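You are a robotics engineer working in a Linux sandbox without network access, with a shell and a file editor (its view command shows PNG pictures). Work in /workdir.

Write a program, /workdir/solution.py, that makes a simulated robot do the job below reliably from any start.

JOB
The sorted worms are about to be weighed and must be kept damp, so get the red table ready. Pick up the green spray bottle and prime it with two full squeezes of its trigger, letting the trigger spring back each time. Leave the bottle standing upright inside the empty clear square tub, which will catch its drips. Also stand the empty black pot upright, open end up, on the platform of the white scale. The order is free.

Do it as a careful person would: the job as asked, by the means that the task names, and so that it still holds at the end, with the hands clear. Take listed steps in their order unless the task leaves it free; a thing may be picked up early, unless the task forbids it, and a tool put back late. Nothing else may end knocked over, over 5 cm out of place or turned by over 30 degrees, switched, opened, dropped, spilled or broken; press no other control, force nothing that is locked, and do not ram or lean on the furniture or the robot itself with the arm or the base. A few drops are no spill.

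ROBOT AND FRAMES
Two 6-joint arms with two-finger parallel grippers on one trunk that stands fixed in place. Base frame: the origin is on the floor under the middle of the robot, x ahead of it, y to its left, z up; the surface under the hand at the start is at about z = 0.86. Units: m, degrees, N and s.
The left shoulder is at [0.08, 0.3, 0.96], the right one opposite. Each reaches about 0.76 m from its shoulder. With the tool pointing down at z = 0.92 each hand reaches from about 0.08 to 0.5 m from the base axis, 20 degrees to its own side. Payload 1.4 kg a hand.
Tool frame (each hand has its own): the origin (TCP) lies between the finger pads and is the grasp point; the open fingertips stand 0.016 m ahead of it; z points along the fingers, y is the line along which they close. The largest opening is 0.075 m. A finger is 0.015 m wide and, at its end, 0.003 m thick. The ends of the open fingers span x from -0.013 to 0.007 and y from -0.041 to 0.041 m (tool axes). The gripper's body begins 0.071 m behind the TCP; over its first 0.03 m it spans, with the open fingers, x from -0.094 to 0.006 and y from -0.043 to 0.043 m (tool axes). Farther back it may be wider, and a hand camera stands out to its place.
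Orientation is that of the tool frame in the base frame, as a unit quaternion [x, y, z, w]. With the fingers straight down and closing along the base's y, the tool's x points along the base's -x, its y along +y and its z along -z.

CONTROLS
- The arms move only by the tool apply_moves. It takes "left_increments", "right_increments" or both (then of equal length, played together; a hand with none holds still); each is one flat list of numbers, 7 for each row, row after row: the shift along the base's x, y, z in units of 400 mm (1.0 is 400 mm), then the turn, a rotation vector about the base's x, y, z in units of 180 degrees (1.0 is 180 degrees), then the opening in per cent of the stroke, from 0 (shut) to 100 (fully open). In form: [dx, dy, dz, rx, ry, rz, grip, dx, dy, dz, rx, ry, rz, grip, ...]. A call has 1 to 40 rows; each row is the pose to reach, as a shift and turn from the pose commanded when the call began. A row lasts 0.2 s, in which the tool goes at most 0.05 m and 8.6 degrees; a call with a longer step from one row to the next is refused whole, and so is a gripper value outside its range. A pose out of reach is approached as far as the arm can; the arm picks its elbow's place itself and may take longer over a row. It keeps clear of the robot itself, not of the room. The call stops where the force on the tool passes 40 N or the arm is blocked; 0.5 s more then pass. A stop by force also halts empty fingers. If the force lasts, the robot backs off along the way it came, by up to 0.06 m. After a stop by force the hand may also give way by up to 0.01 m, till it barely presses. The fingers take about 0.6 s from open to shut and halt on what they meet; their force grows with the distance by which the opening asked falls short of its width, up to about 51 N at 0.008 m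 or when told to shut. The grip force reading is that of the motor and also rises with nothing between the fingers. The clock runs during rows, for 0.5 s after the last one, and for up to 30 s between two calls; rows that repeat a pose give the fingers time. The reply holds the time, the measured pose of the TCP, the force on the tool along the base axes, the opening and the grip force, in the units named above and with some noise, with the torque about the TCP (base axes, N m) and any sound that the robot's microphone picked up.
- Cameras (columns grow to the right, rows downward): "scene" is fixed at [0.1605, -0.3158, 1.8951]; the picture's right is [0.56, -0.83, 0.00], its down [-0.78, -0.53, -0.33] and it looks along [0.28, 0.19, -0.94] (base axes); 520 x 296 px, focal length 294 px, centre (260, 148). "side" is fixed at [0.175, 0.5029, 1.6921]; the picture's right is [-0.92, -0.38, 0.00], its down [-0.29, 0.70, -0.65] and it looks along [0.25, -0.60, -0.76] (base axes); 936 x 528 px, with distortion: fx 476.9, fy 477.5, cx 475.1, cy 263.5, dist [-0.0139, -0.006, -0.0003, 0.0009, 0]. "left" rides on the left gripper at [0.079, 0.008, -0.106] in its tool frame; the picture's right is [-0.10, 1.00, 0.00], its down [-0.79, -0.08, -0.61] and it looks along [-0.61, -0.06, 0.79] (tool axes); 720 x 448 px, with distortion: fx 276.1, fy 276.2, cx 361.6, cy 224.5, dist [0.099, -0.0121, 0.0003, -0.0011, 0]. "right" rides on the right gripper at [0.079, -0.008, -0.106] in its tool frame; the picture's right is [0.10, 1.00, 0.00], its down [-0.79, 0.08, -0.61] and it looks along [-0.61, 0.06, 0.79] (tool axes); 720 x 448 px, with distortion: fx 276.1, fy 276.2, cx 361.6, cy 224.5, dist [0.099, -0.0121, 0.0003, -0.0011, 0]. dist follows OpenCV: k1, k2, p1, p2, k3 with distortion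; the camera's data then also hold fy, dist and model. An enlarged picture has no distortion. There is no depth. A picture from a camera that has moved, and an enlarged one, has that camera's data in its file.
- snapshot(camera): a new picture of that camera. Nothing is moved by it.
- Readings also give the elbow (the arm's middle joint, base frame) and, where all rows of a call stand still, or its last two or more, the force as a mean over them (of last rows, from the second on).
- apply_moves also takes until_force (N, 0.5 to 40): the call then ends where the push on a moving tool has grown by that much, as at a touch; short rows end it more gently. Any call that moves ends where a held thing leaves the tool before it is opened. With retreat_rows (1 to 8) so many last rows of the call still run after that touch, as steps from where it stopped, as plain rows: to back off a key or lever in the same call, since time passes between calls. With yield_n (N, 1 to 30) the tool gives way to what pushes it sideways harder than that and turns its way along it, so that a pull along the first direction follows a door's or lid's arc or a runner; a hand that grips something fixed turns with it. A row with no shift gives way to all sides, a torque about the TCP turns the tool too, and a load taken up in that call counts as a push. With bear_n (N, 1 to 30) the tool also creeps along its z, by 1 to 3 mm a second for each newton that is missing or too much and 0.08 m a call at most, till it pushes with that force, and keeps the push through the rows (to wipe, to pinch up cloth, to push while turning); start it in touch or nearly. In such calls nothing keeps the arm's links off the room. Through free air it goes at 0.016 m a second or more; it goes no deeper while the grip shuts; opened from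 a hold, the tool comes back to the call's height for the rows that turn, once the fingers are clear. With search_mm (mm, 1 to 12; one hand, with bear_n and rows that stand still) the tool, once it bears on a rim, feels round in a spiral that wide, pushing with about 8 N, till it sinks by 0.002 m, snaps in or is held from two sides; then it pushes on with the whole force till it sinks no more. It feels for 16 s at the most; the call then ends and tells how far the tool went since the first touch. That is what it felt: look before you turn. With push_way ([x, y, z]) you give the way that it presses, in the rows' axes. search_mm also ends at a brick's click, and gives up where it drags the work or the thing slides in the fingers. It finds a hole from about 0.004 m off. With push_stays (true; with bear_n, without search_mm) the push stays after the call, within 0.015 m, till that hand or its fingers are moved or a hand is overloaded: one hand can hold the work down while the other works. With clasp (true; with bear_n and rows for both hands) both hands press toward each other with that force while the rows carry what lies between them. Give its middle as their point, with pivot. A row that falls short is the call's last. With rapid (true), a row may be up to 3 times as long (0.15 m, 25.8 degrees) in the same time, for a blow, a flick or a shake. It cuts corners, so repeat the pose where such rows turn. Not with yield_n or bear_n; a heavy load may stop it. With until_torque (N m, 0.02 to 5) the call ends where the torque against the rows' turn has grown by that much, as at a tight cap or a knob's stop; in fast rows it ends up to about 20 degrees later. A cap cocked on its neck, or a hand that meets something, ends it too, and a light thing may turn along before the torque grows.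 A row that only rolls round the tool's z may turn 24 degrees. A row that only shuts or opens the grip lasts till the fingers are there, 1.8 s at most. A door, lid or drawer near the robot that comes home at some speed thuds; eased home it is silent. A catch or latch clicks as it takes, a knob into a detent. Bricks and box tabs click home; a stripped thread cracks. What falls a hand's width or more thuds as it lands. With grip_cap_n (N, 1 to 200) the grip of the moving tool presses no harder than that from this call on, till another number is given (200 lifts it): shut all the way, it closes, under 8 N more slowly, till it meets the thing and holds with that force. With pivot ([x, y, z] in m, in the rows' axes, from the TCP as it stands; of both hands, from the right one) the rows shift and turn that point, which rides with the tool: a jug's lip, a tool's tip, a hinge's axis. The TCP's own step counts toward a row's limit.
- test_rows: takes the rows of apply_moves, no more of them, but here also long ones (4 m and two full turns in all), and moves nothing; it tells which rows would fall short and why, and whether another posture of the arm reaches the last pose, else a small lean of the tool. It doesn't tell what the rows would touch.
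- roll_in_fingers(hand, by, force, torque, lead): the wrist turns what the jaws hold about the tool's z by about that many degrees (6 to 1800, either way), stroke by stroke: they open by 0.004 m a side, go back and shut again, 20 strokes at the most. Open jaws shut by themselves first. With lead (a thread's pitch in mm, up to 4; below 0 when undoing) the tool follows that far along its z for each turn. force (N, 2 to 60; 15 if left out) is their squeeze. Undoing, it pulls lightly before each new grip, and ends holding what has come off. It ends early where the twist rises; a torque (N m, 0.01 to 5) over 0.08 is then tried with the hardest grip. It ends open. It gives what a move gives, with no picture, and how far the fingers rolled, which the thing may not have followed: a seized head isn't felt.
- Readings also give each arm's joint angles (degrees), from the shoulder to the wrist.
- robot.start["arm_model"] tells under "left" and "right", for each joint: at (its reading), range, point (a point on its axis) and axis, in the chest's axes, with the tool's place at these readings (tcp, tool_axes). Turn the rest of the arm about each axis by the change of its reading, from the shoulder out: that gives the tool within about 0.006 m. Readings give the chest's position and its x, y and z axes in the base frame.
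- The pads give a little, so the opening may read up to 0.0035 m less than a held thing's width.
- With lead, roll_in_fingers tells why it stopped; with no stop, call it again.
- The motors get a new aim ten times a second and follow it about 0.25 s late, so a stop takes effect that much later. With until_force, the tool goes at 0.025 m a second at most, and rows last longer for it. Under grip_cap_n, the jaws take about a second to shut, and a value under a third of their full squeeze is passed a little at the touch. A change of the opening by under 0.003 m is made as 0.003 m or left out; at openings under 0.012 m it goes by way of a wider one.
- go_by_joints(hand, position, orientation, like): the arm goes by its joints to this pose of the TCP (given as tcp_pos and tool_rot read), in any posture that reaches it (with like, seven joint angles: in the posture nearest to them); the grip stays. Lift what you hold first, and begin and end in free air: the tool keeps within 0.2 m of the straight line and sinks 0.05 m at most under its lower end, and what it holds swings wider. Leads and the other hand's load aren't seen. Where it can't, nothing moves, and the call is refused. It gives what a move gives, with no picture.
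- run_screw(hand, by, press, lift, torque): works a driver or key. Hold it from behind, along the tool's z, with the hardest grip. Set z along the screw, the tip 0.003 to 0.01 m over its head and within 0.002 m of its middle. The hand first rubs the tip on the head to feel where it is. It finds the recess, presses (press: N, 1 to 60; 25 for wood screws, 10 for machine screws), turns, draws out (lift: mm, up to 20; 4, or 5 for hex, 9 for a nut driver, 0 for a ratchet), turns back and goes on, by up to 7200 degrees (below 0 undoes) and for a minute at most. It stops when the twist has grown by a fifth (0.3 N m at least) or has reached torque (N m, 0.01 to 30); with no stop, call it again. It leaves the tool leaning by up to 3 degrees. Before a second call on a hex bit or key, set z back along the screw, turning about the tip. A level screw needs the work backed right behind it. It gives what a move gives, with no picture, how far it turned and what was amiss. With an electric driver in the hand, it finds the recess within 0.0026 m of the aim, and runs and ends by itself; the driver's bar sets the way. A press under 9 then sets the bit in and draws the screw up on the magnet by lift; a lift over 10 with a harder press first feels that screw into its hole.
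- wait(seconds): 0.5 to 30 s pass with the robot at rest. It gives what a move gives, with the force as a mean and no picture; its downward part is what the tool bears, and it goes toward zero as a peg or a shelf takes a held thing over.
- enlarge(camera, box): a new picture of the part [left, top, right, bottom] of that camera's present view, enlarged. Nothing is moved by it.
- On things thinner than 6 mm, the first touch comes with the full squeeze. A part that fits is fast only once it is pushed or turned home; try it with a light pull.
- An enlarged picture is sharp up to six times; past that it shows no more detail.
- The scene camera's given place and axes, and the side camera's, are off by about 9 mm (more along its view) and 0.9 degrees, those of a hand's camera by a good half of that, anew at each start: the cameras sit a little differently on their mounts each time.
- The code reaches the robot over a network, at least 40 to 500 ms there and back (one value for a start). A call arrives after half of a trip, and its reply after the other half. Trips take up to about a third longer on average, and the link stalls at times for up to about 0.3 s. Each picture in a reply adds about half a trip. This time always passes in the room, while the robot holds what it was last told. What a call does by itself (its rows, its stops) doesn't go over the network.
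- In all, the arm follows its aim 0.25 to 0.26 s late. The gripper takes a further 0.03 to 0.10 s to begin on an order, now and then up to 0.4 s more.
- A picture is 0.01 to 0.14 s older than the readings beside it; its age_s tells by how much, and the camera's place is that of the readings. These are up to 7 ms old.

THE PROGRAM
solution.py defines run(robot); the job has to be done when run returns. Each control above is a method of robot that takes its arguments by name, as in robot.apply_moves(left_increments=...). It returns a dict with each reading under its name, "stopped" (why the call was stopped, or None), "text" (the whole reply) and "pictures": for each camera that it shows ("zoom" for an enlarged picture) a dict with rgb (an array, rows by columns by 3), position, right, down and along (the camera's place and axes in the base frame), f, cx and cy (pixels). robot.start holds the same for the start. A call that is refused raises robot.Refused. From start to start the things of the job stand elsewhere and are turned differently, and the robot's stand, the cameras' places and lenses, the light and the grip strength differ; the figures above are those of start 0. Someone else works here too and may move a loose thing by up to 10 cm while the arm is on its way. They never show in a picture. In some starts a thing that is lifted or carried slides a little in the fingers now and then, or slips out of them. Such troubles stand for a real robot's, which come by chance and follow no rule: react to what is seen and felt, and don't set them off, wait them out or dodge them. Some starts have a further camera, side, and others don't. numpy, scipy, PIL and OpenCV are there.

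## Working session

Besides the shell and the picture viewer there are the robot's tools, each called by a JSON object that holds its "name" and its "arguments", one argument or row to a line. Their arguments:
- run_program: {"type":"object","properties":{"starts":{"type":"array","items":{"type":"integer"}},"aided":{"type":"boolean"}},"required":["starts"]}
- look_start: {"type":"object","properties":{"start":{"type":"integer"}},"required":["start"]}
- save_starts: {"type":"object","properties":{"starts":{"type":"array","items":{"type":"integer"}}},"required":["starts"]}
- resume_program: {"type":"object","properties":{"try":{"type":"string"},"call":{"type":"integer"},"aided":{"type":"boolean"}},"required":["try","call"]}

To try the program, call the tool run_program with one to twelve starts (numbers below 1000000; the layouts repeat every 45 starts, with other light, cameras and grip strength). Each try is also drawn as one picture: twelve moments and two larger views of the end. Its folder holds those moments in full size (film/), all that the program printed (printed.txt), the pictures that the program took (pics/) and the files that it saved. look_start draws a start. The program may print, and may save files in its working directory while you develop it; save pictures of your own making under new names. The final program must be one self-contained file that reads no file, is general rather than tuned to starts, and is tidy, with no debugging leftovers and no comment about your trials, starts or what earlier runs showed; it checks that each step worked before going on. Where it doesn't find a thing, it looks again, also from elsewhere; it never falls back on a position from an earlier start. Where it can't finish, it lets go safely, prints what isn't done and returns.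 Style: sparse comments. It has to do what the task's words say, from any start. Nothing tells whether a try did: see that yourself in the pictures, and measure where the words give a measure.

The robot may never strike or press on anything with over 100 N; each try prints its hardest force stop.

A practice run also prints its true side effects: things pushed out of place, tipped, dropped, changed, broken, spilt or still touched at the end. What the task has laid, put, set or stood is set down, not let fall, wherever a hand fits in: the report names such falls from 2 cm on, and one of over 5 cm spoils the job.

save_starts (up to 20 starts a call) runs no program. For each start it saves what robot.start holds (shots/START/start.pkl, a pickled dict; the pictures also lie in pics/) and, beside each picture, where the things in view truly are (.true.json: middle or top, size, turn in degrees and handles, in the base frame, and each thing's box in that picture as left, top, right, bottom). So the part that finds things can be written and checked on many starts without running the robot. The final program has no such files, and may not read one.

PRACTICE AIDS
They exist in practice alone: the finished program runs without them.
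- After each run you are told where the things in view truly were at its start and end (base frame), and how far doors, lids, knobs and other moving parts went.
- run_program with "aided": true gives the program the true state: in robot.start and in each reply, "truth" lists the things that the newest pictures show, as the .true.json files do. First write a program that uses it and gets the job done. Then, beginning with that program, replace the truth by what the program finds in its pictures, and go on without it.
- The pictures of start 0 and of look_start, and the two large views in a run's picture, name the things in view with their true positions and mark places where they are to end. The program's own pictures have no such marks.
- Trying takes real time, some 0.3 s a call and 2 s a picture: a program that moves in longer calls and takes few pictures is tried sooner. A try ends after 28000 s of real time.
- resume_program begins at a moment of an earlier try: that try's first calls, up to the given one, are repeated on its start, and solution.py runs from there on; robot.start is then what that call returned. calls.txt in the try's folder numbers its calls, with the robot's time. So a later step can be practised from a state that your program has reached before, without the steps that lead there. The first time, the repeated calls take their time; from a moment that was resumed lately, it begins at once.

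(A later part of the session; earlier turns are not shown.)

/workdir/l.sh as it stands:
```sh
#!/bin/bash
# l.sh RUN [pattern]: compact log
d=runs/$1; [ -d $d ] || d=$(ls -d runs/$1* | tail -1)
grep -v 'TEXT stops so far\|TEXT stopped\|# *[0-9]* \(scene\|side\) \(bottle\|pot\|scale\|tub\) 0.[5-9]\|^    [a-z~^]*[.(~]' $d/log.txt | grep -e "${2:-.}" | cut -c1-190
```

{"name": "run_program", "arguments": {
  "starts": [15,60,47,82,58,43,29,32,33,36,38,41],
  "aided": true
}}

```text
start 15: the program ran to its end; ended at 394 s after 274 calls; force stops 0; side effects: none; picture: runs/032_start15/film.png
truly, at the start (base frame, m): water mister middle [0.696, -0.17, 0.972], turned -67.0 degrees; water mister trigger middle [0.684, -0.142, 1.04], turned to -0.0 degrees (shut 0.0, open 20.0); weigh tub top [0.534, -0.274, 0.864], turned -92.0 degrees; black pot middle [0.484, 0.312, 0.936], turned 21.0 degrees; scale platform top [0.571, 0.023, 0.889], turned 0.0 degrees; clear weighing tub middle [0.534, -0.274, 0.899], turned -92.0 degrees; scale power key middle [0.49, -0.069, 0.882], slid to -0.0 (shut 0.0, open 0.002); scale middle [0.571, 0.0, 0.875], turned 0.0 degrees; tare key middle [0.652, -0.069, 0.882], slid to -0.0 (shut 0.0, open 0.002)
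truly, at the end (base frame, m): water mister middle [0.544, -0.273, 0.976], turned -118.0 degrees; water mister trigger middle [0.558, -0.246, 1.044], turned to -0.0 degrees (shut 0.0, open 20.0); weigh tub top [0.534, -0.273, 0.864], turned -92.0 degrees; black pot middle [0.58, 0.021, 0.966], turned 4.0 degrees
truly, parts that move: water mister trigger turns from 0 (shut) to 20 (open) degrees: -0 at the start, -0 to 20 on the way, -0 at the end; scale power key slides from 0 (shut) to 2 (open) mm: -0 at the start, -0 to -0 on the way, -0 at the end; tare key slides from 0 (shut) to 2 (open) mm: -0 at the start, -0 to -0 on the way, -0 at the end; small lamp turns from -30 (shut) to 30 (open) degrees: 0 at the start, 0 to 0 on the way, 0 at the end; small lamp knob turns from 0 (shut) to 90 (open) degrees: 90 at the start, 90 to 90 on the way, 90 at the end
The job is done.

start 60: the program ran to its end; ended at 383 s after 269 calls; force stops 0; side effects: none; picture: runs/032_start60/film.png
truly, at the start (base frame, m): water mister middle [0.696, -0.17, 0.972], turned -67.0 degrees; water mister trigger middle [0.684, -0.142, 1.04], turned to -0.0 degrees (shut 0.0, open 20.0); weigh tub top [0.534, -0.274, 0.864], turned -92.0 degrees; black pot middle [0.484, 0.312, 0.936], turned 21.0 degrees; scale platform top [0.571, 0.023, 0.889], turned 0.0 degrees; clear weighing tub middle [0.534, -0.274, 0.899], turned -92.0 degrees; scale power key middle [0.49, -0.069, 0.882], slid to -0.0 (shut 0.0, open 0.002); scale middle [0.571, 0.0, 0.875], turned 0.0 degrees; tare key middle [0.652, -0.069, 0.882], slid to -0.0 (shut 0.0, open 0.002)
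truly, at the end (base frame, m): water mister middle [0.537, -0.279, 0.976], turned -128.0 degrees; water mister trigger middle [0.556, -0.255, 1.044], turned to -0.0 degrees (shut 0.0, open 20.0); weigh tub top [0.534, -0.274, 0.864], turned -92.0 degrees; black pot middle [0.585, 0.017, 0.966], turned -23.0 degrees; scale platform top [0.571, 0.023, 0.889], turned 0.0 degrees
truly, parts that move: water mister trigger turns from 0 (shut) to 20 (open) degrees: -0 at the start, -0 to 20 on the way, -0 at the end; scale power key slides from 0 (shut) to 2 (open) mm: -0 at the start, -0 to -0 on the way, -0 at the end; tare key slides from 0 (shut) to 2 (open) mm: -0 at the start, -0 to -0 on the way, -0 at the end; small lamp turns from -30 (shut) to 30 (open) degrees: 0 at the start, 0 to 0 on the way, 0 at the end; small lamp knob turns from 0 (shut) to 90 (open) degrees: 90 at the start, 90 to 90 on the way, 90 at the end
The job is done.

start 47: the program ran to its end; ended at 600 s after 370 calls; force stops 0; side effects: none; picture: runs/032_start47/film.png
truly, at the start (base frame, m): water mister middle [0.821, -0.161, 0.972], turned -67.0 degrees; water mister trigger middle [0.809, -0.133, 1.04], turned to -0.0 degrees (shut 0.0, open 20.0); weigh tub top [0.522, -0.243, 0.864], turned 109.0 degrees; black pot middle [0.439, 0.328, 0.936], turned -95.0 degrees; scale platform top [0.587, 0.07, 0.889], turned 22.0 degrees; scale middle [0.596, 0.047, 0.875], turned 22.0 degrees; clear weighing tub middle [0.522, -0.243, 0.899], turned 109.0 degrees; scale power key middle [0.547, -0.047, 0.882], slid to -0.0 (shut 0.0, open 0.002); tare key middle [0.697, 0.015, 0.882], slid to -0.0 (shut 0.0, open 0.002)
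truly, at the end (base frame, m): water mister middle [0.543, -0.24, 0.976], turned -130.0 degrees; weigh tub top [0.522, -0.243, 0.864], turned 109.0 degrees; black pot middle [0.59, 0.069, 0.966], turned -122.0 degrees; scale platform top [0.587, 0.07, 0.889], turned 22.0 degrees
truly, parts that move: water mister trigger turns from 0 (shut) to 20 (open) degrees: -0 at the start, -0 to 20 on the way, -0 at the end; scale power key slides from 0 (shut) to 2 (open) mm: -0 at the start, -0 to -0 on the way, -0 at the end; tare key slides from 0 (shut) to 2 (open) mm: -0 at the start, -0 to -0 on the way, -0 at the end; small lamp turns from -30 (shut) to 30 (open) degrees: 0 at the start, 0 to 0 on the way, 0 at the end; small lamp knob turns from 0 (shut) to 90 (open) degrees: 90 at the start, 90 to 90 on the way, 90 at the end
The job is done.

start 82: the program ran to its end; ended at 384 s after 232 calls; force stops 0; side effects: none; picture: runs/032_start82/film.png
truly, at the start (base frame, m): water mister middle [0.717, -0.109, 0.972], turned 26.0 degrees; water mister trigger middle [0.69, -0.122, 1.04], turned to -0.0 degrees (shut 0.0, open 20.0); weigh tub top [0.51, -0.158, 0.864], turned 97.0 degrees; black pot middle [0.447, 0.321, 0.936], turned -153.0 degrees; scale platform top [0.767, 0.089, 0.889], turned 78.0 degrees; clear weighing tub middle [0.51, -0.158, 0.899], turned 97.0 degrees; scale middle [0.79, 0.084, 0.875], turned 78.0 degrees; tare key middle [0.874, 0.149, 0.882], slid to -0.0 (shut 0.0, open 0.002); scale power key middle [0.841, -0.009, 0.882], slid to -0.0 (shut 0.0, open 0.002)
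truly, at the end (base frame, m): water mister middle [0.516, -0.155, 0.976], turned -110.0 degrees; water mister trigger middle [0.527, -0.126, 1.044], turned to -0.0 degrees (shut 0.0, open 20.0); black pot middle [0.76, 0.093, 0.966], turned 164.0 degrees; scale platform top [0.767, 0.089, 0.889], turned 78.0 degrees
truly, parts that move: water mister trigger turns from 0 (shut) to 20 (open) degrees: -0 at the start, -0 to 20 on the way, -0 at the end; tare key slides from 0 (shut) to 2 (open) mm: -0 at the start, -0 to -0 on the way, -0 at the end; scale power key slides from 0 (shut) to 2 (open) mm: -0 at the start, -0 to -0 on the way, -0 at the end; small lamp turns from -30 (shut) to 30 (open) degrees: 0 at the start, 0 to 0 on the way, 0 at the end
The job is done.

start 58: the program ran to its end; ended at 295 s after 211 calls; force stops 0; side effects: none; picture: runs/032_start58/film.png
truly, at the start (base frame, m): water mister middle [0.674, -0.111, 0.972], turned 20.0 degrees; water mister trigger middle [0.645, -0.121, 1.04], turned to -0.0 degrees (shut 0.0, open 20.0); weigh tub top [0.476, -0.274, 0.864], turned 80.0 degrees; black pot middle [0.589, 0.328, 0.936], turned 27.0 degrees; scale platform top [0.537, 0.112, 0.889], turned 8.0 degrees; scale middle [0.541, 0.089, 0.875], turned 8.0 degrees; scale power key middle [0.47, 0.01, 0.882], slid to -0.0 (shut 0.0, open 0.002); clear weighing tub middle [0.476, -0.274, 0.899], turned 80.0 degrees; tare key middle [0.63, 0.032, 0.882], slid to -0.0 (shut 0.0, open 0.002)
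truly, at the end (base frame, m): water mister middle [0.484, -0.278, 0.976], turned -140.0 degrees; water mister trigger middle [0.507, -0.258, 1.044], turned to -0.0 degrees (shut 0.0, open 20.0); weigh tub top [0.477, -0.274, 0.864], turned 80.0 degrees; black pot middle [0.527, 0.119, 0.966], turned 9.0 degrees; scale platform top [0.537, 0.112, 0.889], turned 8.0 degrees
truly, parts that move: water mister trigger turns from 0 (shut) to 20 (open) degrees: -0 at the start, -0 to 20 on the way, -0 at the end; scale power key slides from 0 (shut) to 2 (open) mm: -0 at the start, -0 to -0 on the way, -0 at the end; tare key slides from 0 (shut) to 2 (open) mm: -0 at the start, -0 to -0 on the way, -0 at the end; small lamp turns from -30 (shut) to 30 (open) degrees: 0 at the start, 0 to 0 on the way, 0 at the end; small lamp knob turns from 0 (shut) to 90 (open) degrees: 90 at the start, 90 to 90 on the way, 90 at the end
The job is done.

start 43: the program ran to its end; ended at 340 s after 197 calls; force stops 0; side effects: none; picture: runs/032_start43/film.png
truly, at the start (base frame, m): water mister middle [0.71, -0.11, 0.972], turned -92.0 degrees; water mister trigger middle [0.711, -0.079, 1.04], turned to -0.0 degrees (shut 0.0, open 20.0); weigh tub top [0.504, -0.191, 0.864], turned -31.0 degrees; black pot middle [0.485, 0.377, 0.936], turned 115.0 degrees; scale platform top [0.757, 0.077, 0.889], turned 100.0 degrees; clear weighing tub middle [0.504, -0.191, 0.899], turned -31.0 degrees
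truly, at the end (base frame, m): water mister middle [0.522, -0.16, 0.976], turned -124.0 degrees; water mister trigger middle [0.539, -0.135, 1.044], turned to -0.0 degrees (shut 0.0, open 20.0); black pot middle [0.765, 0.067, 0.966], turned 54.0 degrees; scale platform top [0.757, 0.077, 0.889], turned 100.0 degrees
truly, parts that move: water mister trigger turns from 0 (shut) to 20 (open) degrees: -0 at the start, -0 to 20 on the way, -0 at the end; scale power key slides from 0 (shut) to 2 (open) mm: -0 at the start, -0 to -0 on the way, -0 at the end; tare key slides from 0 (shut) to 2 (open) mm: -0 at the start, -0 to -0 on the way, -0 at the end; small lamp turns from -30 (shut) to 30 (open) degrees: 0 at the start, 0 to 0 on the way, 0 at the end
The job is done.

start 29: the program ran to its end; ended at 333 s after 219 calls; force stops 0; side effects: none; picture: runs/032_start29/film.png
truly, at the start (base frame, m): water mister middle [0.683, -0.037, 0.972], turned -71.0 degrees; water mister trigger middle [0.673, -0.008, 1.04], turned to -0.0 degrees (shut 0.0, open 20.0); weigh tub top [0.465, -0.206, 0.864], turned 30.0 degrees; black pot middle [0.543, 0.331, 0.936], turned -85.0 degrees; scale platform top [0.461, 0.095, 0.889], turned 86.0 degrees; clear weighing tub middle [0.465, -0.206, 0.899], turned 30.0 degrees; scale middle [0.484, 0.093, 0.875], turned 86.0 degrees; tare key middle [0.559, 0.169, 0.882], slid to -0.0 (shut 0.0, open 0.002); scale power key middle [0.547, 0.007, 0.882], slid to -0.0 (shut 0.0, open 0.002)
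truly, at the end (base frame, m): water mister middle [0.461, -0.194, 0.976], turned -127.0 degrees; water mister trigger middle [0.48, -0.17, 1.044], turned to -0.0 degrees (shut 0.0, open 20.0); weigh tub top [0.465, -0.206, 0.864], turned 30.0 degrees; black pot middle [0.465, 0.094, 0.966], turned -100.0 degrees; scale platform top [0.461, 0.095, 0.889], turned 86.0 degrees
truly, parts that move: water mister trigger turns from 0 (shut) to 20 (open) degrees: -0 at the start, -0 to 20 on the way, -0 at the end; tare key slides from 0 (shut) to 2 (open) mm: -0 at the start, -0 to -0 on the way, -0 at the end; scale power key slides from 0 (shut) to 2 (open) mm: -0 at the start, -0 to -0 on the way, -0 at the end; small lamp turns from -30 (shut) to 30 (open) degrees: 0 at the start, 0 to 0 on the way, 0 at the end; big lamp turns from -30 (shut) to 30 (open) degrees: -0 at the start, -0 to -0 on the way, -0 at the end; small lamp knob turns from 0 (shut) to 90 (open) degrees: 90 at the start, 90 to 90 on the way, 90 at the end
The job is done.

start 32: the program ran to its end; ended at 371 s after 282 calls; force stops 0; side effects: black pot tipped; picture: runs/032_start32/film.png
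truly, at the start (base frame, m): water mister middle [0.674, -0.184, 0.972], turned -170.0 degrees; water mister trigger middle [0.705, -0.178, 1.04], turned to -0.0 degrees (shut 0.0, open 20.0); weigh tub top [0.487, -0.412, 0.864], turned 104.0 degrees; black pot middle [0.452, 0.339, 0.936], turned -137.0 degrees; scale platform top [0.76, 0.011, 0.889], turned -83.0 degrees; clear weighing tub middle [0.487, -0.412, 0.899], turned 104.0 degrees; tare key middle [0.679, -0.081, 0.882], slid to -0.0 (shut 0.0, open 0.002); scale power key middle [0.658, 0.079, 0.882], slid to -0.0 (shut 0.0, open 0.002); scale middle [0.737, 0.008, 0.875], turned -83.0 degrees
truly, at the end (base frame, m): water mister middle [0.497, -0.406, 0.976], turned -150.0 degrees; water mister trigger middle [0.524, -0.39, 1.044], turned to -0.0 degrees (shut 0.0, open 20.0); black pot middle [0.525, -0.001, 0.918], turned 99.0 degrees; scale platform top [0.76, 0.011, 0.889], turned -83.0 degrees
truly, parts that move: water mister trigger turns from 0 (shut) to 20 (open) degrees: -0 at the start, -0 to 20 on the way, -0 at the end; tare key slides from 0 (shut) to 2 (open) mm: -0 at the start, -0 to -0 on the way, -0 at the end; scale power key slides from 0 (shut) to 2 (open) mm: -0 at the start, -0 to -0 on the way, -0 at the end; small lamp turns from -30 (shut) to 30 (open) degrees: 0 at the start, 0 to 0 on the way, 0 at the end; small lamp knob turns from 0 (shut) to 90 (open) degrees: 90 at the start, 90 to 90 on the way, 90 at the end
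Not done: stand the pot on the scale

start 33: the program ran to its end; ended at 343 s after 265 calls; force stops 0; side effects: none; picture: runs/032_start33/film.png
truly, at the start (base frame, m): water mister middle [0.713, -0.105, 0.972], turned -88.0 degrees; water mister trigger middle [0.712, -0.074, 1.04], turned to -0.0 degrees (shut 0.0, open 20.0); weigh tub top [0.581, -0.291, 0.864], turned 97.0 degrees; black pot middle [0.487, 0.367, 0.936], turned 109.0 degrees; scale platform top [0.682, 0.053, 0.889], turned 179.0 degrees; clear weighing tub middle [0.581, -0.291, 0.899], turned 97.0 degrees; tare key middle [0.602, 0.146, 0.882], slid to -0.0 (shut 0.0, open 0.002); scale middle [0.682, 0.076, 0.875], turned 179.0 degrees
truly, at the end (base frame, m): water mister middle [0.585, -0.282, 0.976], turned -129.0 degrees; water mister trigger middle [0.604, -0.258, 1.044], turned to -0.0 degrees (shut 0.0, open 20.0); weigh tub top [0.581, -0.291, 0.864], turned 97.0 degrees; black pot middle [0.667, 0.046, 0.966], turned 64.0 degrees
truly, parts that move: water mister trigger turns from 0 (shut) to 20 (open) degrees: -0 at the start, -0 to 20 on the way, -0 at the end; tare key slides from 0 (shut) to 2 (open) mm: -0 at the start, -0 to -0 on the way, -0 at the end; scale power key slides from 0 (shut) to 2 (open) mm: -0 at the start, -0 to -0 on the way, -0 at the end; small lamp turns from -30 (shut) to 30 (open) degrees: 0 at the start, 0 to 0 on the way, 0 at the end
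The job is done.

start 36: the program ran to its end; ended at 275 s after 190 calls; force stops 0; side effects: none; picture: runs/032_start36/film.png
truly, at the start (base frame, m): water mister middle [0.736, -0.284, 0.972], turned -46.0 degrees; water mister trigger middle [0.715, -0.262, 1.04], turned to -0.0 degrees (shut 0.0, open 20.0); weigh tub top [0.393, -0.47, 0.864], turned -134.0 degrees; black pot middle [0.52, 0.202, 0.936], turned -40.0 degrees; scale platform top [0.527, -0.107, 0.889], turned -63.0 degrees; tare key middle [0.482, -0.222, 0.882], slid to -0.0 (shut 0.0, open 0.002); scale middle [0.506, -0.118, 0.875], turned -63.0 degrees; clear weighing tub middle [0.393, -0.47, 0.899], turned -134.0 degrees; scale power key middle [0.408, -0.077, 0.882], slid to -0.0 (shut 0.0, open 0.002)
truly, at the end (base frame, m): water mister middle [0.406, -0.479, 0.976], turned -171.0 degrees; water mister trigger middle [0.436, -0.474, 1.044], turned to -0.0 degrees (shut 0.0, open 20.0); weigh tub top [0.393, -0.47, 0.864], turned -134.0 degrees; black pot middle [0.534, -0.11, 0.966], turned -106.0 degrees; clear weighing tub middle [0.393, -0.47, 0.899], turned -134.0 degrees
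truly, parts that move: water mister trigger turns from 0 (shut) to 20 (open) degrees: -0 at the start, -0 to 20 on the way, -0 at the end; tare key slides from 0 (shut) to 2 (open) mm: -0 at the start, -0 to -0 on the way, -0 at the end; scale power key slides from 0 (shut) to 2 (open) mm: -0 at the start, -0 to -0 on the way, -0 at the end; small lamp turns from -30 (shut) to 30 (open) degrees: 0 at the start, 0 to 0 on the way, 0 at the end; small lamp knob turns from 0 (shut) to 90 (open) degrees: 90 at the start, 90 to 90 on the way, 90 at the end
The job is done.

start 38: the program ran to its end; ended at 320 s after 195 calls; force stops 0; side effects: none; picture: runs/032_start38/film.png
truly, at the start (base frame, m): water mister middle [0.641, -0.161, 0.972], turned 26.0 degrees; water mister trigger middle [0.614, -0.174, 1.04], turned to -0.0 degrees (shut 0.0, open 20.0); weigh tub top [0.415, -0.244, 0.864], turned 72.0 degrees; black pot middle [0.386, 0.223, 0.936], turned 179.0 degrees; scale platform top [0.647, 0.074, 0.889], turned 103.0 degrees; clear weighing tub middle [0.415, -0.244, 0.899], turned 72.0 degrees
truly, at the end (base frame, m): water mister middle [0.426, -0.242, 0.976], turned -139.0 degrees; water mister trigger middle [0.449, -0.222, 1.044], turned to -0.0 degrees (shut 0.0, open 20.0); weigh tub top [0.416, -0.244, 0.864], turned 72.0 degrees; black pot middle [0.656, 0.073, 0.966], turned 125.0 degrees; scale platform top [0.647, 0.074, 0.889], turned 103.0 degrees
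truly, parts that move: water mister trigger turns from 0 (shut) to 20 (open) degrees: -0 at the start, -0 to 20 on the way, -0 at the end; scale power key slides from 0 (shut) to 2 (open) mm: -0 at the start, -0 to -0 on the way, -0 at the end; tare key slides from 0 (shut) to 2 (open) mm: -0 at the start, -0 to -0 on the way, -0 at the end; small lamp turns from -30 (shut) to 30 (open) degrees: 0 at the start, 0 to 0 on the way, 0 at the end
The job is done.

start 41: the program ran to its end; ended at 354 s after 223 calls; force stops 0; side effects: none; picture: runs/032_start41/film.png
truly, at the start (base frame, m): water mister middle [0.692, -0.162, 0.972], turned 112.0 degrees; water mister trigger middle [0.704, -0.19, 1.04], turned to -0.0 degrees (shut 0.0, open 20.0); weigh tub top [0.514, -0.289, 0.864], turned -93.0 degrees; black pot middle [0.454, 0.336, 0.936], turned -180.0 degrees; scale platform top [0.477, 0.069, 0.889], turned -25.0 degrees; clear weighing tub middle [0.514, -0.289, 0.899], turned -93.0 degrees; scale power key middle [0.365, 0.02, 0.882], slid to -0.0 (shut 0.0, open 0.002); scale middle [0.467, 0.048, 0.875], turned -25.0 degrees; tare key middle [0.511, -0.049, 0.882], slid to -0.0 (shut 0.0, open 0.002)
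truly, at the end (base frame, m): water mister middle [0.518, -0.287, 0.976], turned -127.0 degrees; water mister trigger middle [0.536, -0.262, 1.044], turned to -0.0 degrees (shut 0.0, open 20.0); weigh tub top [0.514, -0.289, 0.864], turned -93.0 degrees; black pot middle [0.479, 0.07, 0.966], turned 142.0 degrees; scale platform top [0.477, 0.069, 0.889], turned -25.0 degrees
truly, parts that move: water mister trigger turns from 0 (shut) to 20 (open) degrees: -0 at the start, -0 to 20 on the way, -0 at the end; scale power key slides from 0 (shut) to 2 (open) mm: -0 at the start, -0 to -0 on the way, -0 at the end; tare key slides from 0 (shut) to 2 (open) mm: -0 at the start, -0 to -0 on the way, -0 at the end; big lamp turns from -30 (shut) to 30 (open) degrees: -0 at the start, -0 to -0 on the way, -0 at the end; small lamp turns from -30 (shut) to 30 (open) degrees: 0 at the start, 0 to 0 on the way, 0 at the end
The job is done.
```

```bash
cd /workdir && cp -r src src_032 && ./l.sh 032_start32 | tail -60; for s in 15 60 47 82 58 43 29 33 36 38 41; do echo == $s; ./l.sh 032_start$s 'Setback\|take\|STOP' ; done
```

```text
    truth black [0.709, 0.017, 1.001] 112.0 2 [0.922, 1.08]
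   #81 track pot 0.54 (0.698,0.009,0.933 y-5 t5) d[-3.  -2.8 -1.5]
278s load 0.002 [ 0.4  0.7 -0.6] [-1.1  0.9  0.9]
   #82 scene align pot 0.43 (0.685,0.024,0.896 y-6 t12) d[-2.5  5.4 14.2]
278s align scene pot 0.4287 [-13.9 -16.8   0. ]
   #84 side align pot 0.32 (0.684,-0.013,0.902 y-5 t7) d[14.7  3.7 20.2]
278s align side pot 0.3191 [-3.3 30.7  0. ]
   #85 side scale 0.34 (0.443,-0.477,0.853 y-76 t2) d[ 0.1  5.3 -7.8]
   #86 side scale 0.23 (0.426,-0.396,0.855 y105 t1) d[-3.9 -0.8 -4.4]
   #87 side scale 0.36 (0.735,0.006,0.866 y-83 t1) d[2.3 2.  5.1]
   #88 side scale 0.22 (0.682,-0.008,0.851 y91 t1) d[-1.4 -6.4 -8.7]
278s observe {bottle:(0.468,-0.399,0.864 y29 t0) pot:(0.674,0.006,0.882 y-5 t10) scale:(0.461,-0.436,0.860 y14 t0) tub:(0.466,-0.401,0.860 y13 t0)} {scale:1}
Setback: the right arm has no clear way
294s lower -6 [-2.8 -0.4 -8.4] [-0.7  0.7  0. ] [-5.1 -1.2 -0.8]
295s lower -14 [ -3.7  -0.6 -12.5] [-0.7  0.9  0. ] [0.3 0.4 1.2]
297s lower -22 [ -3.7  -0.7 -14.3] [-0.3  0.1  0. ] [-0.7  0.   3.2]
298s lower -30 [ -3.1  -0.2 -14.4] [ 0.1 -1.   0. ] [ 0.1 -0.5  2.1]
301s let go [-0.7  0.4  0.2]
   #94 side pot 0.30 (0.638,-0.005,0.865 y-2 t1) d[-0.7 -0.6  4.8]
   #95 side pot 0.30 (0.636,-0.005,0.864 y-0 t1) d[-2.7 -0.1  4.3]
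   #96 side pot 0.16 (0.325,0.211,0.856 y-26 t0) d[-4.5  1.3 -3.4]
   #97 side pot 0.28 (0.630,-0.009,0.858 y-3 t1) d[ 5.2 17.2 -1.8]
   #98 side scale 0.39 (0.453,-0.490,0.859 y104 t0) d[ 2.9 -2.1 -1.5]
   #99 side scale 0.43 (0.736,0.007,0.868 y-83 t0) d[1.5 2.9 6.4]
   #100 side scale 0.22 (0.681,-0.008,0.852 y91 t1) d[-1.3 -6.5 -7.5]
311s observe {bottle:(0.468,-0.399,0.864 y29 t0) pot:(0.637,0.010,0.860 y5 t0) scale:(0.461,-0.436,0.860 y-166 t0) tub:(0.466,-0.401,0.860 y14 t0)} {bottle:2 pot:1 scale:1 tub:2}
    truth black [0.525, -0.001, 0.918] 99.0 84 [0.828, 1.009]
   #102 track pot 0.25 (0.598,0.047,0.885 y10 t8) d[-39.1  37.1  25. ]
Setback: the right camera does not see the pot where it was
   #104 scene pot 0.19 (0.502,0.019,0.860 y-6 t0) d[ 5.5 -4.3 -0.3]
   #105 scene pot 0.12 (0.544,0.083,0.862 y-1 t0) d[ 0.7 -0.6  2.4]
   #106 scene pot 0.17 (0.502,0.019,0.859 y-3 t0) d[ 5.4 -9.1 -0.5]
   #107 scene pot 0.12 (0.320,0.101,0.859 y-3 t0) d[-1.8  3.8 -1.2]
   #108 scene pot 0.13 (0.938,0.569,0.859 y3 t0) d[ 3.4  2.3 -0.5]
   #112 side pot 0.12 (0.521,0.042,0.852 y-4 t1) d[-5.  -2.7 -8.1]
   #113 side pot 0.16 (0.324,0.210,0.854 y-3 t0) d[-6.3 -0.3 -5.8]
   #114 side pot 0.11 (0.377,0.237,0.861 y-5 t0) d[2.7 1.8 1. ]
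   #115 side scale 0.38 (0.453,-0.489,0.860 y104 t0) d[ 0.2 -1.9 -0.4]
333s observe {bottle:(0.468,-0.399,0.864 y29 t0) pot:(0.637,0.010,0.860 y5 t0) scale:(0.731,0.034,0.862 y-83 t0) tub:(0.466,-0.401,0.860 y13 t0)} {bottle:2 pot:0 scale:2 tub:2}
   #118 left pot 0.28 (0.561,-0.542,0.866 y1 t9) d[-6.   6.7  5.3]
346s observe {bottle:(0.468,-0.399,0.864 y29 t0) pot:(0.637,0.010,0.860 y5 t0) scale:(0.731,0.034,0.862 y-83 t0) tub:(0.466,-0.401,0.860 y13 t0)} {pot:0}
   #119 left pot 0.20 (0.803,0.033,0.884 y2 t2) d[-4.9  4.1 -4.7]
   #120 left pot 0.16 (0.708,0.065,0.889 y-5 t0) d[-5.6  3.7 -0.3]
   #121 left pot 0.22 (0.932,-0.011,0.860 y14 t2) d[-1.2  3.1  0.7]
   #122 left pot 0.19 (0.850,0.015,0.856 y3 t2) d[ 5.6  0.8 -4.8]
349s observe {bottle:(0.468,-0.399,0.864 y29 t0) pot:(0.637,0.010,0.860 y5 t0) scale:(0.731,0.034,0.862 y-83 t0) tub:(0.466,-0.401,0.860 y13 t0)} {pot:0}
   #123 left pot 0.17 (0.955,0.462,0.861 y-6 t2) d[-0.9  2.3  1.3]
352s observe {bottle:(0.468,-0.399,0.864 y29 t0) pot:(0.637,0.010,0.860 y5 t0) scale:(0.731,0.034,0.862 y-83 t0) tub:(0.466,-0.401,0.860 y13 t0)} {pot:0}
   #124 right pot 0.21 (0.805,-0.014,0.894 y2 t4) d[-6.3  2.2  5.2]
   #125 right pot 0.16 (0.476,0.003,0.895 y-7 t3) d[-1.7 -2.5  5.9]
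   #126 right pot 0.19 (0.878,0.016,0.855 y8 t3) d[ 1.2  3.7 -4.9]
   #127 right pot 0.22 (0.272,0.379,0.859 y1 t8) d[ 1.3 -1.9 -1. ]
   #128 right pot 0.19 (0.720,0.548,0.859 y5 t2) d[ 8.8  9.4 -1.9]
361s observe {bottle:(0.468,-0.399,0.864 y29 t0) pot:(0.637,0.010,0.860 y5 t0) scale:(0.731,0.034,0.862 y-83 t0) tub:(0.466,-0.401,0.860 y13 t0)} {pot:0}
364s observe {bottle:(0.468,-0.399,0.864 y29 t0) pot:(0.637,0.010,0.860 y5 t0) scale:(0.731,0.034,0.862 y-83 t0) tub:(0.466,-0.401,0.860 y13 t0)} {pot:0}
   #129 right pot 0.22 (0.955,-0.414,0.860 y0 t3) d[-4.1 -2.2  0.5]
   #130 right pot 0.21 (0.927,-0.411,0.861 y11 t5) d[ 0.3 -2.8  0.8]
367s observe {bottle:(0.468,-0.399,0.864 y29 t0) pot:(0.637,0.010,0.860 y5 t0) scale:(0.731,0.034,0.862 y-83 t0) tub:(0.466,-0.401,0.860 y13 t0)} {pot:0}
Not found: pot
Not done: stand the pot on the scale
== 15
57s take bottle right z0.143 a-130 p-0
138s take bottle right z0.143 a-70 p-0
199s take bottle right z0.205 a0 p15
299s take pot left z0.148 a0 p45
  STOPPED stopped in row 14 (left hand): the held thing left the tool; the commanded pose is now the measured one
Setback: stopped in row 14 (left hand): the held thing left the tool; the commanded pose is now the measured one
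341s take pot left z0.148 a45 p45
== 60
56s take bottle right z0.143 a-130 p-0
Setback: the bottle is not held well
152s take bottle right z0.143 a-70 p-0
220s take bottle right z0.205 a0 p15
321s take pot left z0.146 a0 p32
== 47
53s take bottle right z0.142 a-100 p-9
Setback: the right arm has no clear way
87s take bottle right z0.142 a-110 p-9
Setback: the right arm has no clear way
119s take bottle right z0.142 a-110 p-9
Setback: the right arm has no clear way
151s take bottle right z0.142 a-110 p-9
Setback: the right arm has no clear way
183s take bottle right z0.142 a-110 p-9
Setback: the right arm has no clear way
214s take bottle right z0.142 a-110 p-9
Setback: the right arm has no clear way
242s take bottle right z0.142 a-110 p-9
Setback: the right arm has no clear way
270s take bottle right z0.142 a-110 p-9
Setback: the right arm has no clear way
297s take bottle right z0.142 a-110 p-9
Setback: the right arm has no clear way
327s take bottle right z0.142 a-110 p-9
Setback: the right arm has no clear way
356s take bottle right z0.142 a-100 p-9
442s take bottle right z0.205 a0 p6
545s take pot left z0.146 a0 p32
== 82
59s take bottle right z0.143 a130 p-0
Setback: the right camera does not see the bottle where it was
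117s take bottle left z0.143 a20 p-0
Setback: the bottle is not held well
192s take bottle right z0.205 a0 p15
318s take pot left z0.146 a0 p16
== 58
51s take bottle right z0.143 a-120 p-0
132s take bottle right z0.205 a0 p15
243s take pot left z0.148 a0 p45
== 43
79s take bottle right z0.143 a-30 p-0
Setback: the bottle is not held well
157s take bottle right z0.205 a0 p6
274s take pot left z0.146 a0 p16
== 29
87s take bottle right z0.143 a-40 p-0
165s take bottle right z0.205 a0 p15
280s take pot left z0.148 a0 p45
== 33
46s take bottle right z0.143 a-90 p-0
103s take bottle right z0.205 a0 p15
  STOPPED stopped in row 9 (right hand): the held thing left the tool; the commanded pose is now the measured one
Setback: stopped in row 9 (right hand): the held thing left the tool; the commanded pose is now the measured one
146s take bottle right z0.205 a0 p15
  STOPPED stopped in row 5 (right hand): the held thing left the tool; the commanded pose is now the measured one
Setback: stopped in row 5 (right hand): the held thing left the tool; the commanded pose is now the measured one
230s take bottle right z0.205 a0 p15
285s take pot left z0.144 a0 p22
== 36
52s take bottle right z0.143 a-90 p-0
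Setback: the bottle is not held well
116s take bottle right z0.205 a0 p6
221s take pot left z0.146 a0 p32
== 38
50s take bottle right z0.143 a120 p-0
124s take bottle right z0.205 a0 p6
251s take pot left z0.146 a0 p32
== 41
53s take bottle right z0.143 a60 p-0
141s take bottle right z0.205 a0 p15
284s take pot left z0.148 a0 p45
```

View /workdir/runs/032_start32/film.png

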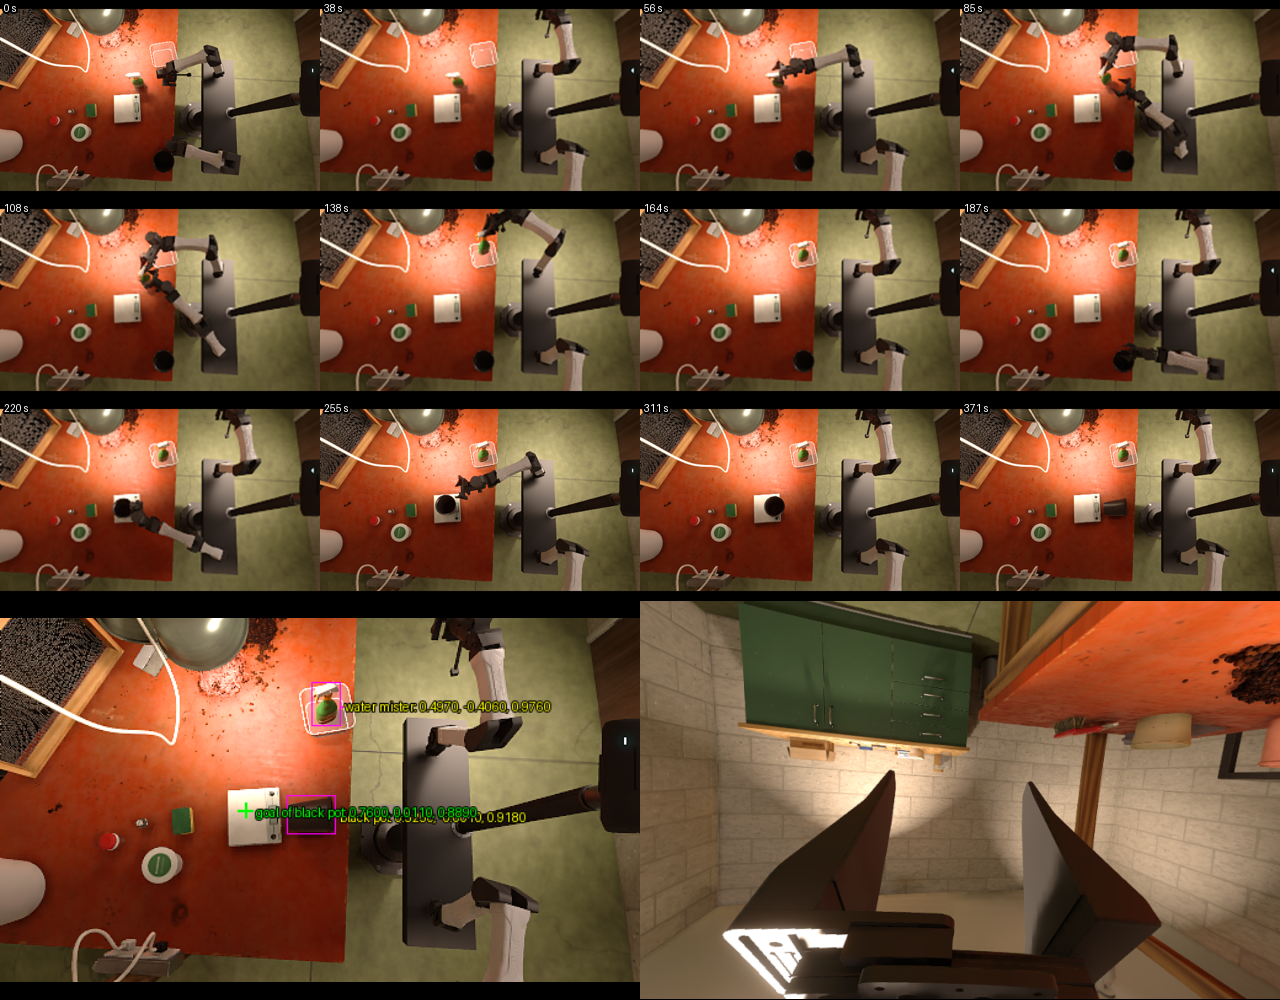

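```bash
cd /workdir && awk '/take pot/{f=1} f' runs/032_start32/log.txt | grep -v 'TEXT stops' | head -75 | cut -c1-220
```

```text
176s take pot left z0.146 a0 p16
   #47 track pot 0.74 (0.464,0.342,0.882 y0 t4) d[-1.8  5.7  6.2]
   #48 track pot 0.57 (0.455,0.339,0.879 y5 t4) d[-8.9 -2.4 -3.3]
188s grasp error [-4.8 -3.1 -2.5] [0.3 0.1 4.3]
   #49 track pot 0.55 (0.455,0.337,0.878 y5 t4) d[ 0.1 -2.3 -0.2]
192s grasp error [-1.3 -2.8  0.6] [ 0.1 -0.2 -0.1]
194s shut 0.0121
    truth black [0.447, 0.341, 0.939] -130.0 3 [0.859, 1.019]
   #50 track pot 0.53 (0.453,0.340,0.880 y10 t6) d[-3.5  2.9  0.5]
194s load 0.0121 [-1.2  1.  -0.2] [ 0.6 -1.6  5.7]
    truth black [0.465, 0.331, 0.946] -139.0 11 [0.857, 1.035]
   #51 track pot 0.52 (0.480,0.321,0.892 y3 t14) d[ 28.  -19.5  -6.5]
198s load 0.009 [ 1.3  1.6 -1.7] [-7.3 -7.1 -8.9]
   #52 scene align pot 0.48 (0.469,0.344,0.876 y3 t12) d[-2.6 -2.8  4. ]
198s align scene pot 0.4752 [  2.7 -27.1   0. ]
   #53 scene scale 0.95 (0.725,0.030,0.873 y-83 t1) d[-2.6  2.5 12.8]
   #54 side align pot 0.53 (0.481,0.324,0.890 y2 t11) d[13.1  4.5 17.4]
198s align side pot 0.5334 [-0.8 -1.7  0. ]
   #55 side scale 0.63 (0.735,0.006,0.866 y-83 t1) d[1.3 1.4 4. ]
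198s observe {bottle:(0.481,-0.417,0.864 y29 t0) pot:(0.472,0.317,0.872 y2 t11) scale:(0.732,0.002,0.861 y-83 t0) tub:(0.480,-0.418,0.860 y13 t0)} {scale:2}
    truth black [0.743, 0.012, 1.004] 174.0 9 [0.916, 1.092]
   #56 track pot 0.48 (0.761,-0.001,0.957 y-46 t15) d[ 0.4 -1.2  0.4]
208s load 0.009 [-0.8 -0.   0.4] [-0.4 -0.3 -0.6]
   #57 scene align pot 0.69 (0.747,0.031,0.943 y-46 t11) d[ 0.6 -0.8  6.7]
208s align scene pot 0.6923 [  7.4 -25.5   0. ]
   #58 scene scale 0.29 (0.750,0.028,0.837 y-73 t0) d[  7.1  -0.7 -23. ]
   #59 scene scale 0.27 (0.651,0.021,0.860 y-86 t0) d[-0.8 -0.4 -0.4]
   #60 scene scale 0.19 (0.697,0.039,0.855 y-111 t0) d[-2.2 -3.  -4.8]
   #61 scene scale 0.54 (0.474,-0.435,0.829 y13 t1) d[ -0.2 -15.9 -31.3]
   #62 side align pot 0.45 (0.757,0.012,0.944 y-46 t10) d[0.1 4.7 7.6]
208s align side pot 0.4497 [ 1.2 -2.   0. ]
   #63 side scale 0.44 (0.735,0.006,0.866 y-83 t0) d[2.4 2.8 5.8]
   #64 side scale 0.44 (0.735,0.006,0.866 y-83 t0) d[2.3 2.7 6. ]
208s observe {bottle:(0.484,-0.414,0.864 y29 t0) pot:(0.756,0.005,0.937 y-45 t11) scale:(0.482,-0.445,0.860 y13 t0) tub:(0.482,-0.416,0.860 y13 t0)} {scale:1}
Setback: no place in reach for the pot
225s lower -6 [ 4.3 -2.1 32.8] [-2.1 -6.7 -0.8] [-9.4  2.5  3.2]
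229s let go [-2.9  1.1 -4.9]
   #65 scene bottle 0.62 (0.476,-0.388,0.861 y29 t1) d[-0.8  0.6 -2.8]
   #66 scene pot 0.56 (0.702,0.027,0.889 y-6 t1) d[-7.1  4.2 28.8]
   #67 scene scale 0.53 (0.474,-0.435,0.829 y14 t2) d[ -1.5 -13.9 -31. ]
   #68 scene tub 0.88 (0.475,-0.388,0.862 y13 t1) d[-0.7  2.4  2.2]
   #69 side bottle 0.67 (0.490,-0.406,0.877 y29 t0) d[ 6.6 12.9 12. ]
   #70 side pot 0.48 (0.710,0.004,0.890 y-2 t1) d[ 9.4 16.1 29.5]
   #71 side scale 0.38 (0.453,-0.490,0.860 y104 t0) d[ 3.2 -1.8 -1.3]
   #72 side scale 0.39 (0.735,0.006,0.867 y-83 t0) d[1.9 2.5 6. ]
   #73 side scale 0.20 (0.682,-0.007,0.854 y91 t1) d[-0.8 -4.8 -5.8]
   #74 side tub 0.84 (0.489,-0.407,0.874 y14 t0) d[ 6.9 12.3 12.9]
238s observe {bottle:(0.484,-0.414,0.864 y29 t0) pot:(0.713,-0.005,0.860 y-6 t0) scale:(0.482,-0.445,0.860 y14 t0) tub:(0.482,-0.416,0.860 y13 t0)} {bottle:2 pot:2 scale:1 tub:2}
    truth black [0.712, 0.007, 0.966] 114.0 0 [0.89, 1.043]
   #75 track pot 0.64 (0.726,0.017,0.908 y-8 t3) d[13.7 22.7 47.6]
   #76 scene align pot 0.63 (0.714,0.018,0.887 y-6 t5) d[ 1.3 -2.1 26.6]
254s align scene pot 0.6252 [0.4 0.9 0. ]
   #77 side align pot 0.50 (0.711,0.005,0.893 y-6 t2) d[13.1 22.2 33. ]
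254s align side pot 0.4989 [18.9 29.5  0. ]
254s observe {bottle:(0.485,-0.387,0.864 y29 t0) pot:(0.720,0.016,0.860 y-8 t0) scale:(0.475,-0.418,0.860 y14 t0) tub:(0.484,-0.388,0.860 y13 t0)} {}
254s take pot right z0.146 a15 p16
   #78 track pot 0.67 (0.726,0.017,0.919 y-6 t4) d[-0.7  0.  11.5]
   #79 track pot 0.47 (0.731,0.015,0.915 y-7 t6) d[ 5.3 -2.4 -4. ]
273s grasp error [-1.1 -0.1 -1.4] [-1.1 -2.1 -0.3]
275s shut 0.002
    truth black [0.714, 0.02, 0.969] 112.0 3 [0.888, 1.049]
   #80 track pot 0.51 (0.703,0.014,0.901 y-6 t5) d[-26.9   0.4 -13.6]
275s load 0.002 [  0.1   5.1 -13.2] [-1.7 10.   0.7]
    truth black [0.709, 0.017, 1.001] 112.0 2 [0.922, 1.08]
   #81 track pot 0.54 (0.698,0.009,0.933 y-5 t5) d[-3.  -2.8 -1.5]
278s load 0.002 [ 0.4  0.7 -0.6] [-1.1  0.9  0.9]
   #82 scene align pot 0.43 (0.685,0.024,0.896 y-6 t12) d[-2.5  5.4 14.2]
278s align scene pot 0.4287 [-13.9 -16.8   0. ]
   #83 scene scale 0.53 (0.475,-0.436,0.828 y14 t2) d[ -0.9 -14.8 -32. ]
   #84 side align pot 0.32 (0.684,-0.013,0.902 y-5 t7) d[14.7  3.7 20.2]
278s align side pot 0.3191 [-3.3 30.7  0. ]
   #85 side scale 0.34 (0.443,-0.477,0.853 y-76 t2) d[ 0.1  5.3 -7.8]
   #86 side scale 0.23 (0.426,-0.396,0.855 y105 t1) d[-3.9 -0.8 -4.4]
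   #87 side scale 0.36 (0.735,0.006,0.866 y-83 t1) d[2.3 2.  5.1]
   #88 side scale 0.22 (0.682,-0.008,0.851 y91 t1) d[-1.4 -6.4 -8.7]
```

```bash
cd /workdir && ./l.sh 032_start47 | sed -n 8,50p
```

```text
53s align scene bottle 0.6791 [19.2 12.3  0. ]
   #11 side align bottle 0.82 (0.823,-0.159,0.866 y112 t0) d[-5.9 -0.8  5.9]
53s align side bottle 0.8242 [-4.4 -8.2  0. ]
53s observe {bottle:(0.822,-0.166,0.860 y110 t0) pot:(0.441,0.332,0.860 y-7 t0) scale:(0.596,0.050,0.862 y22 t0) tub:(0.522,-0.239,0.860 y19 t0)} {}
53s take bottle right z0.142 a-100 p-9
Setback: the right arm has no clear way
68s observe {bottle:(0.822,-0.165,0.860 y113 t0) pot:(0.441,0.333,0.860 y-0 t0) scale:(0.596,0.050,0.862 y22 t0) tub:(0.522,-0.239,0.860 y19 t0)} {bottle:2 pot:2 scale:2 tub:2}
   #20 track bottle 0.70 (0.822,-0.163,0.856 y116 t2) d[ 0.1  2.6 -4.4]
   #21 scene align bottle 0.67 (0.806,-0.180,0.852 y113 t1) d[ 0.4 -2.4 -8.3]
87s align scene bottle 0.6732 [21.8 12.5  0. ]
   #22 side align bottle 0.82 (0.823,-0.159,0.866 y113 t0) d[-6.3 -2.1  5.8]
87s align side bottle 0.8158 [-1.5 -8.1  0. ]
87s observe {bottle:(0.825,-0.166,0.860 y116 t0) pot:(0.444,0.333,0.860 y-0 t0) scale:(0.599,0.050,0.862 y22 t0) tub:(0.524,-0.239,0.860 y19 t0)} {}
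87s take bottle right z0.142 a-110 p-9
Setback: the right arm has no clear way
100s observe {bottle:(0.825,-0.165,0.860 y113 t0) pot:(0.444,0.333,0.860 y-7 t0) scale:(0.599,0.050,0.862 y22 t0) tub:(0.524,-0.239,0.860 y19 t0)} {bottle:2 pot:2 scale:2 tub:2}
   #31 track bottle 0.70 (0.823,-0.163,0.856 y117 t1) d[-2.   2.5 -4.4]
   #32 scene align bottle 0.68 (0.806,-0.180,0.852 y113 t1) d[-4.3 -2.1 -8.2]
119s align scene bottle 0.6801 [22.2 12.4  0. ]
   #33 side align bottle 0.82 (0.824,-0.159,0.866 y113 t0) d[-3.4 -1.7  5.5]
119s align side bottle 0.8207 [-1.2 -8.2  0. ]
119s observe {bottle:(0.825,-0.166,0.860 y117 t0) pot:(0.444,0.333,0.860 y-7 t0) scale:(0.599,0.050,0.862 y22 t0) tub:(0.525,-0.239,0.860 y19 t0)} {}
119s take bottle right z0.142 a-110 p-9
Setback: the right arm has no clear way
132s observe {bottle:(0.825,-0.165,0.860 y113 t0) pot:(0.444,0.332,0.860 y-7 t0) scale:(0.599,0.050,0.862 y22 t0) tub:(0.525,-0.239,0.860 y19 t0)} {bottle:2 pot:2 scale:2 tub:2}
   #42 track bottle 0.70 (0.821,-0.163,0.856 y116 t2) d[-4.2  2.5 -4.3]
   #43 scene align bottle 0.68 (0.806,-0.180,0.852 y113 t1) d[-3.6 -2.4 -8.3]
151s align scene bottle 0.6769 [21.8 12.6  0. ]
   #44 side align bottle 0.82 (0.823,-0.159,0.866 y113 t0) d[-2.7 -2.1  5.6]
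151s align side bottle 0.8167 [-1.8 -8.   0. ]
151s observe {bottle:(0.825,-0.165,0.860 y116 t0) pot:(0.444,0.333,0.860 y-7 t0) scale:(0.598,0.050,0.862 y22 t0) tub:(0.524,-0.239,0.860 y19 t0)} {}
151s take bottle right z0.142 a-110 p-9
Setback: the right arm has no clear way
165s observe {bottle:(0.825,-0.165,0.860 y113 t0) pot:(0.444,0.333,0.860 y1 t0) scale:(0.599,0.050,0.862 y22 t0) tub:(0.524,-0.239,0.860 y19 t0)} {bottle:2 pot:2 scale:2 tub:2}
   #53 track bottle 0.70 (0.823,-0.163,0.856 y116 t2) d[-2.3  2.  -4.5]
   #54 scene align bottle 0.68 (0.806,-0.180,0.851 y113 t1) d[-4.4 -2.2 -8.6]
183s align scene bottle 0.6812 [22.4 12.4  0. ]
   #55 side align bottle 0.82 (0.824,-0.159,0.866 y113 t0) d[-3.9 -1.7  5.5]
183s align side bottle 0.8229 [-1.  -8.2  0. ]
183s observe {bottle:(0.826,-0.166,0.860 y116 t0) pot:(0.444,0.333,0.860 y1 t0) scale:(0.599,0.050,0.862 y22 t0) tub:(0.525,-0.239,0.860 y19 t0)} {}
183s take bottle right z0.142 a-110 p-9
Setback: the right arm has no clear way
196s observe {bottle:(0.826,-0.165,0.860 y113 t0) pot:(0.444,0.332,0.860 y-8 t0) scale:(0.599,0.050,0.862 y23 t0) tub:(0.525,-0.239,0.860 y19 t0)} {bottle:2 pot:2 scale:2 tub:2}
```

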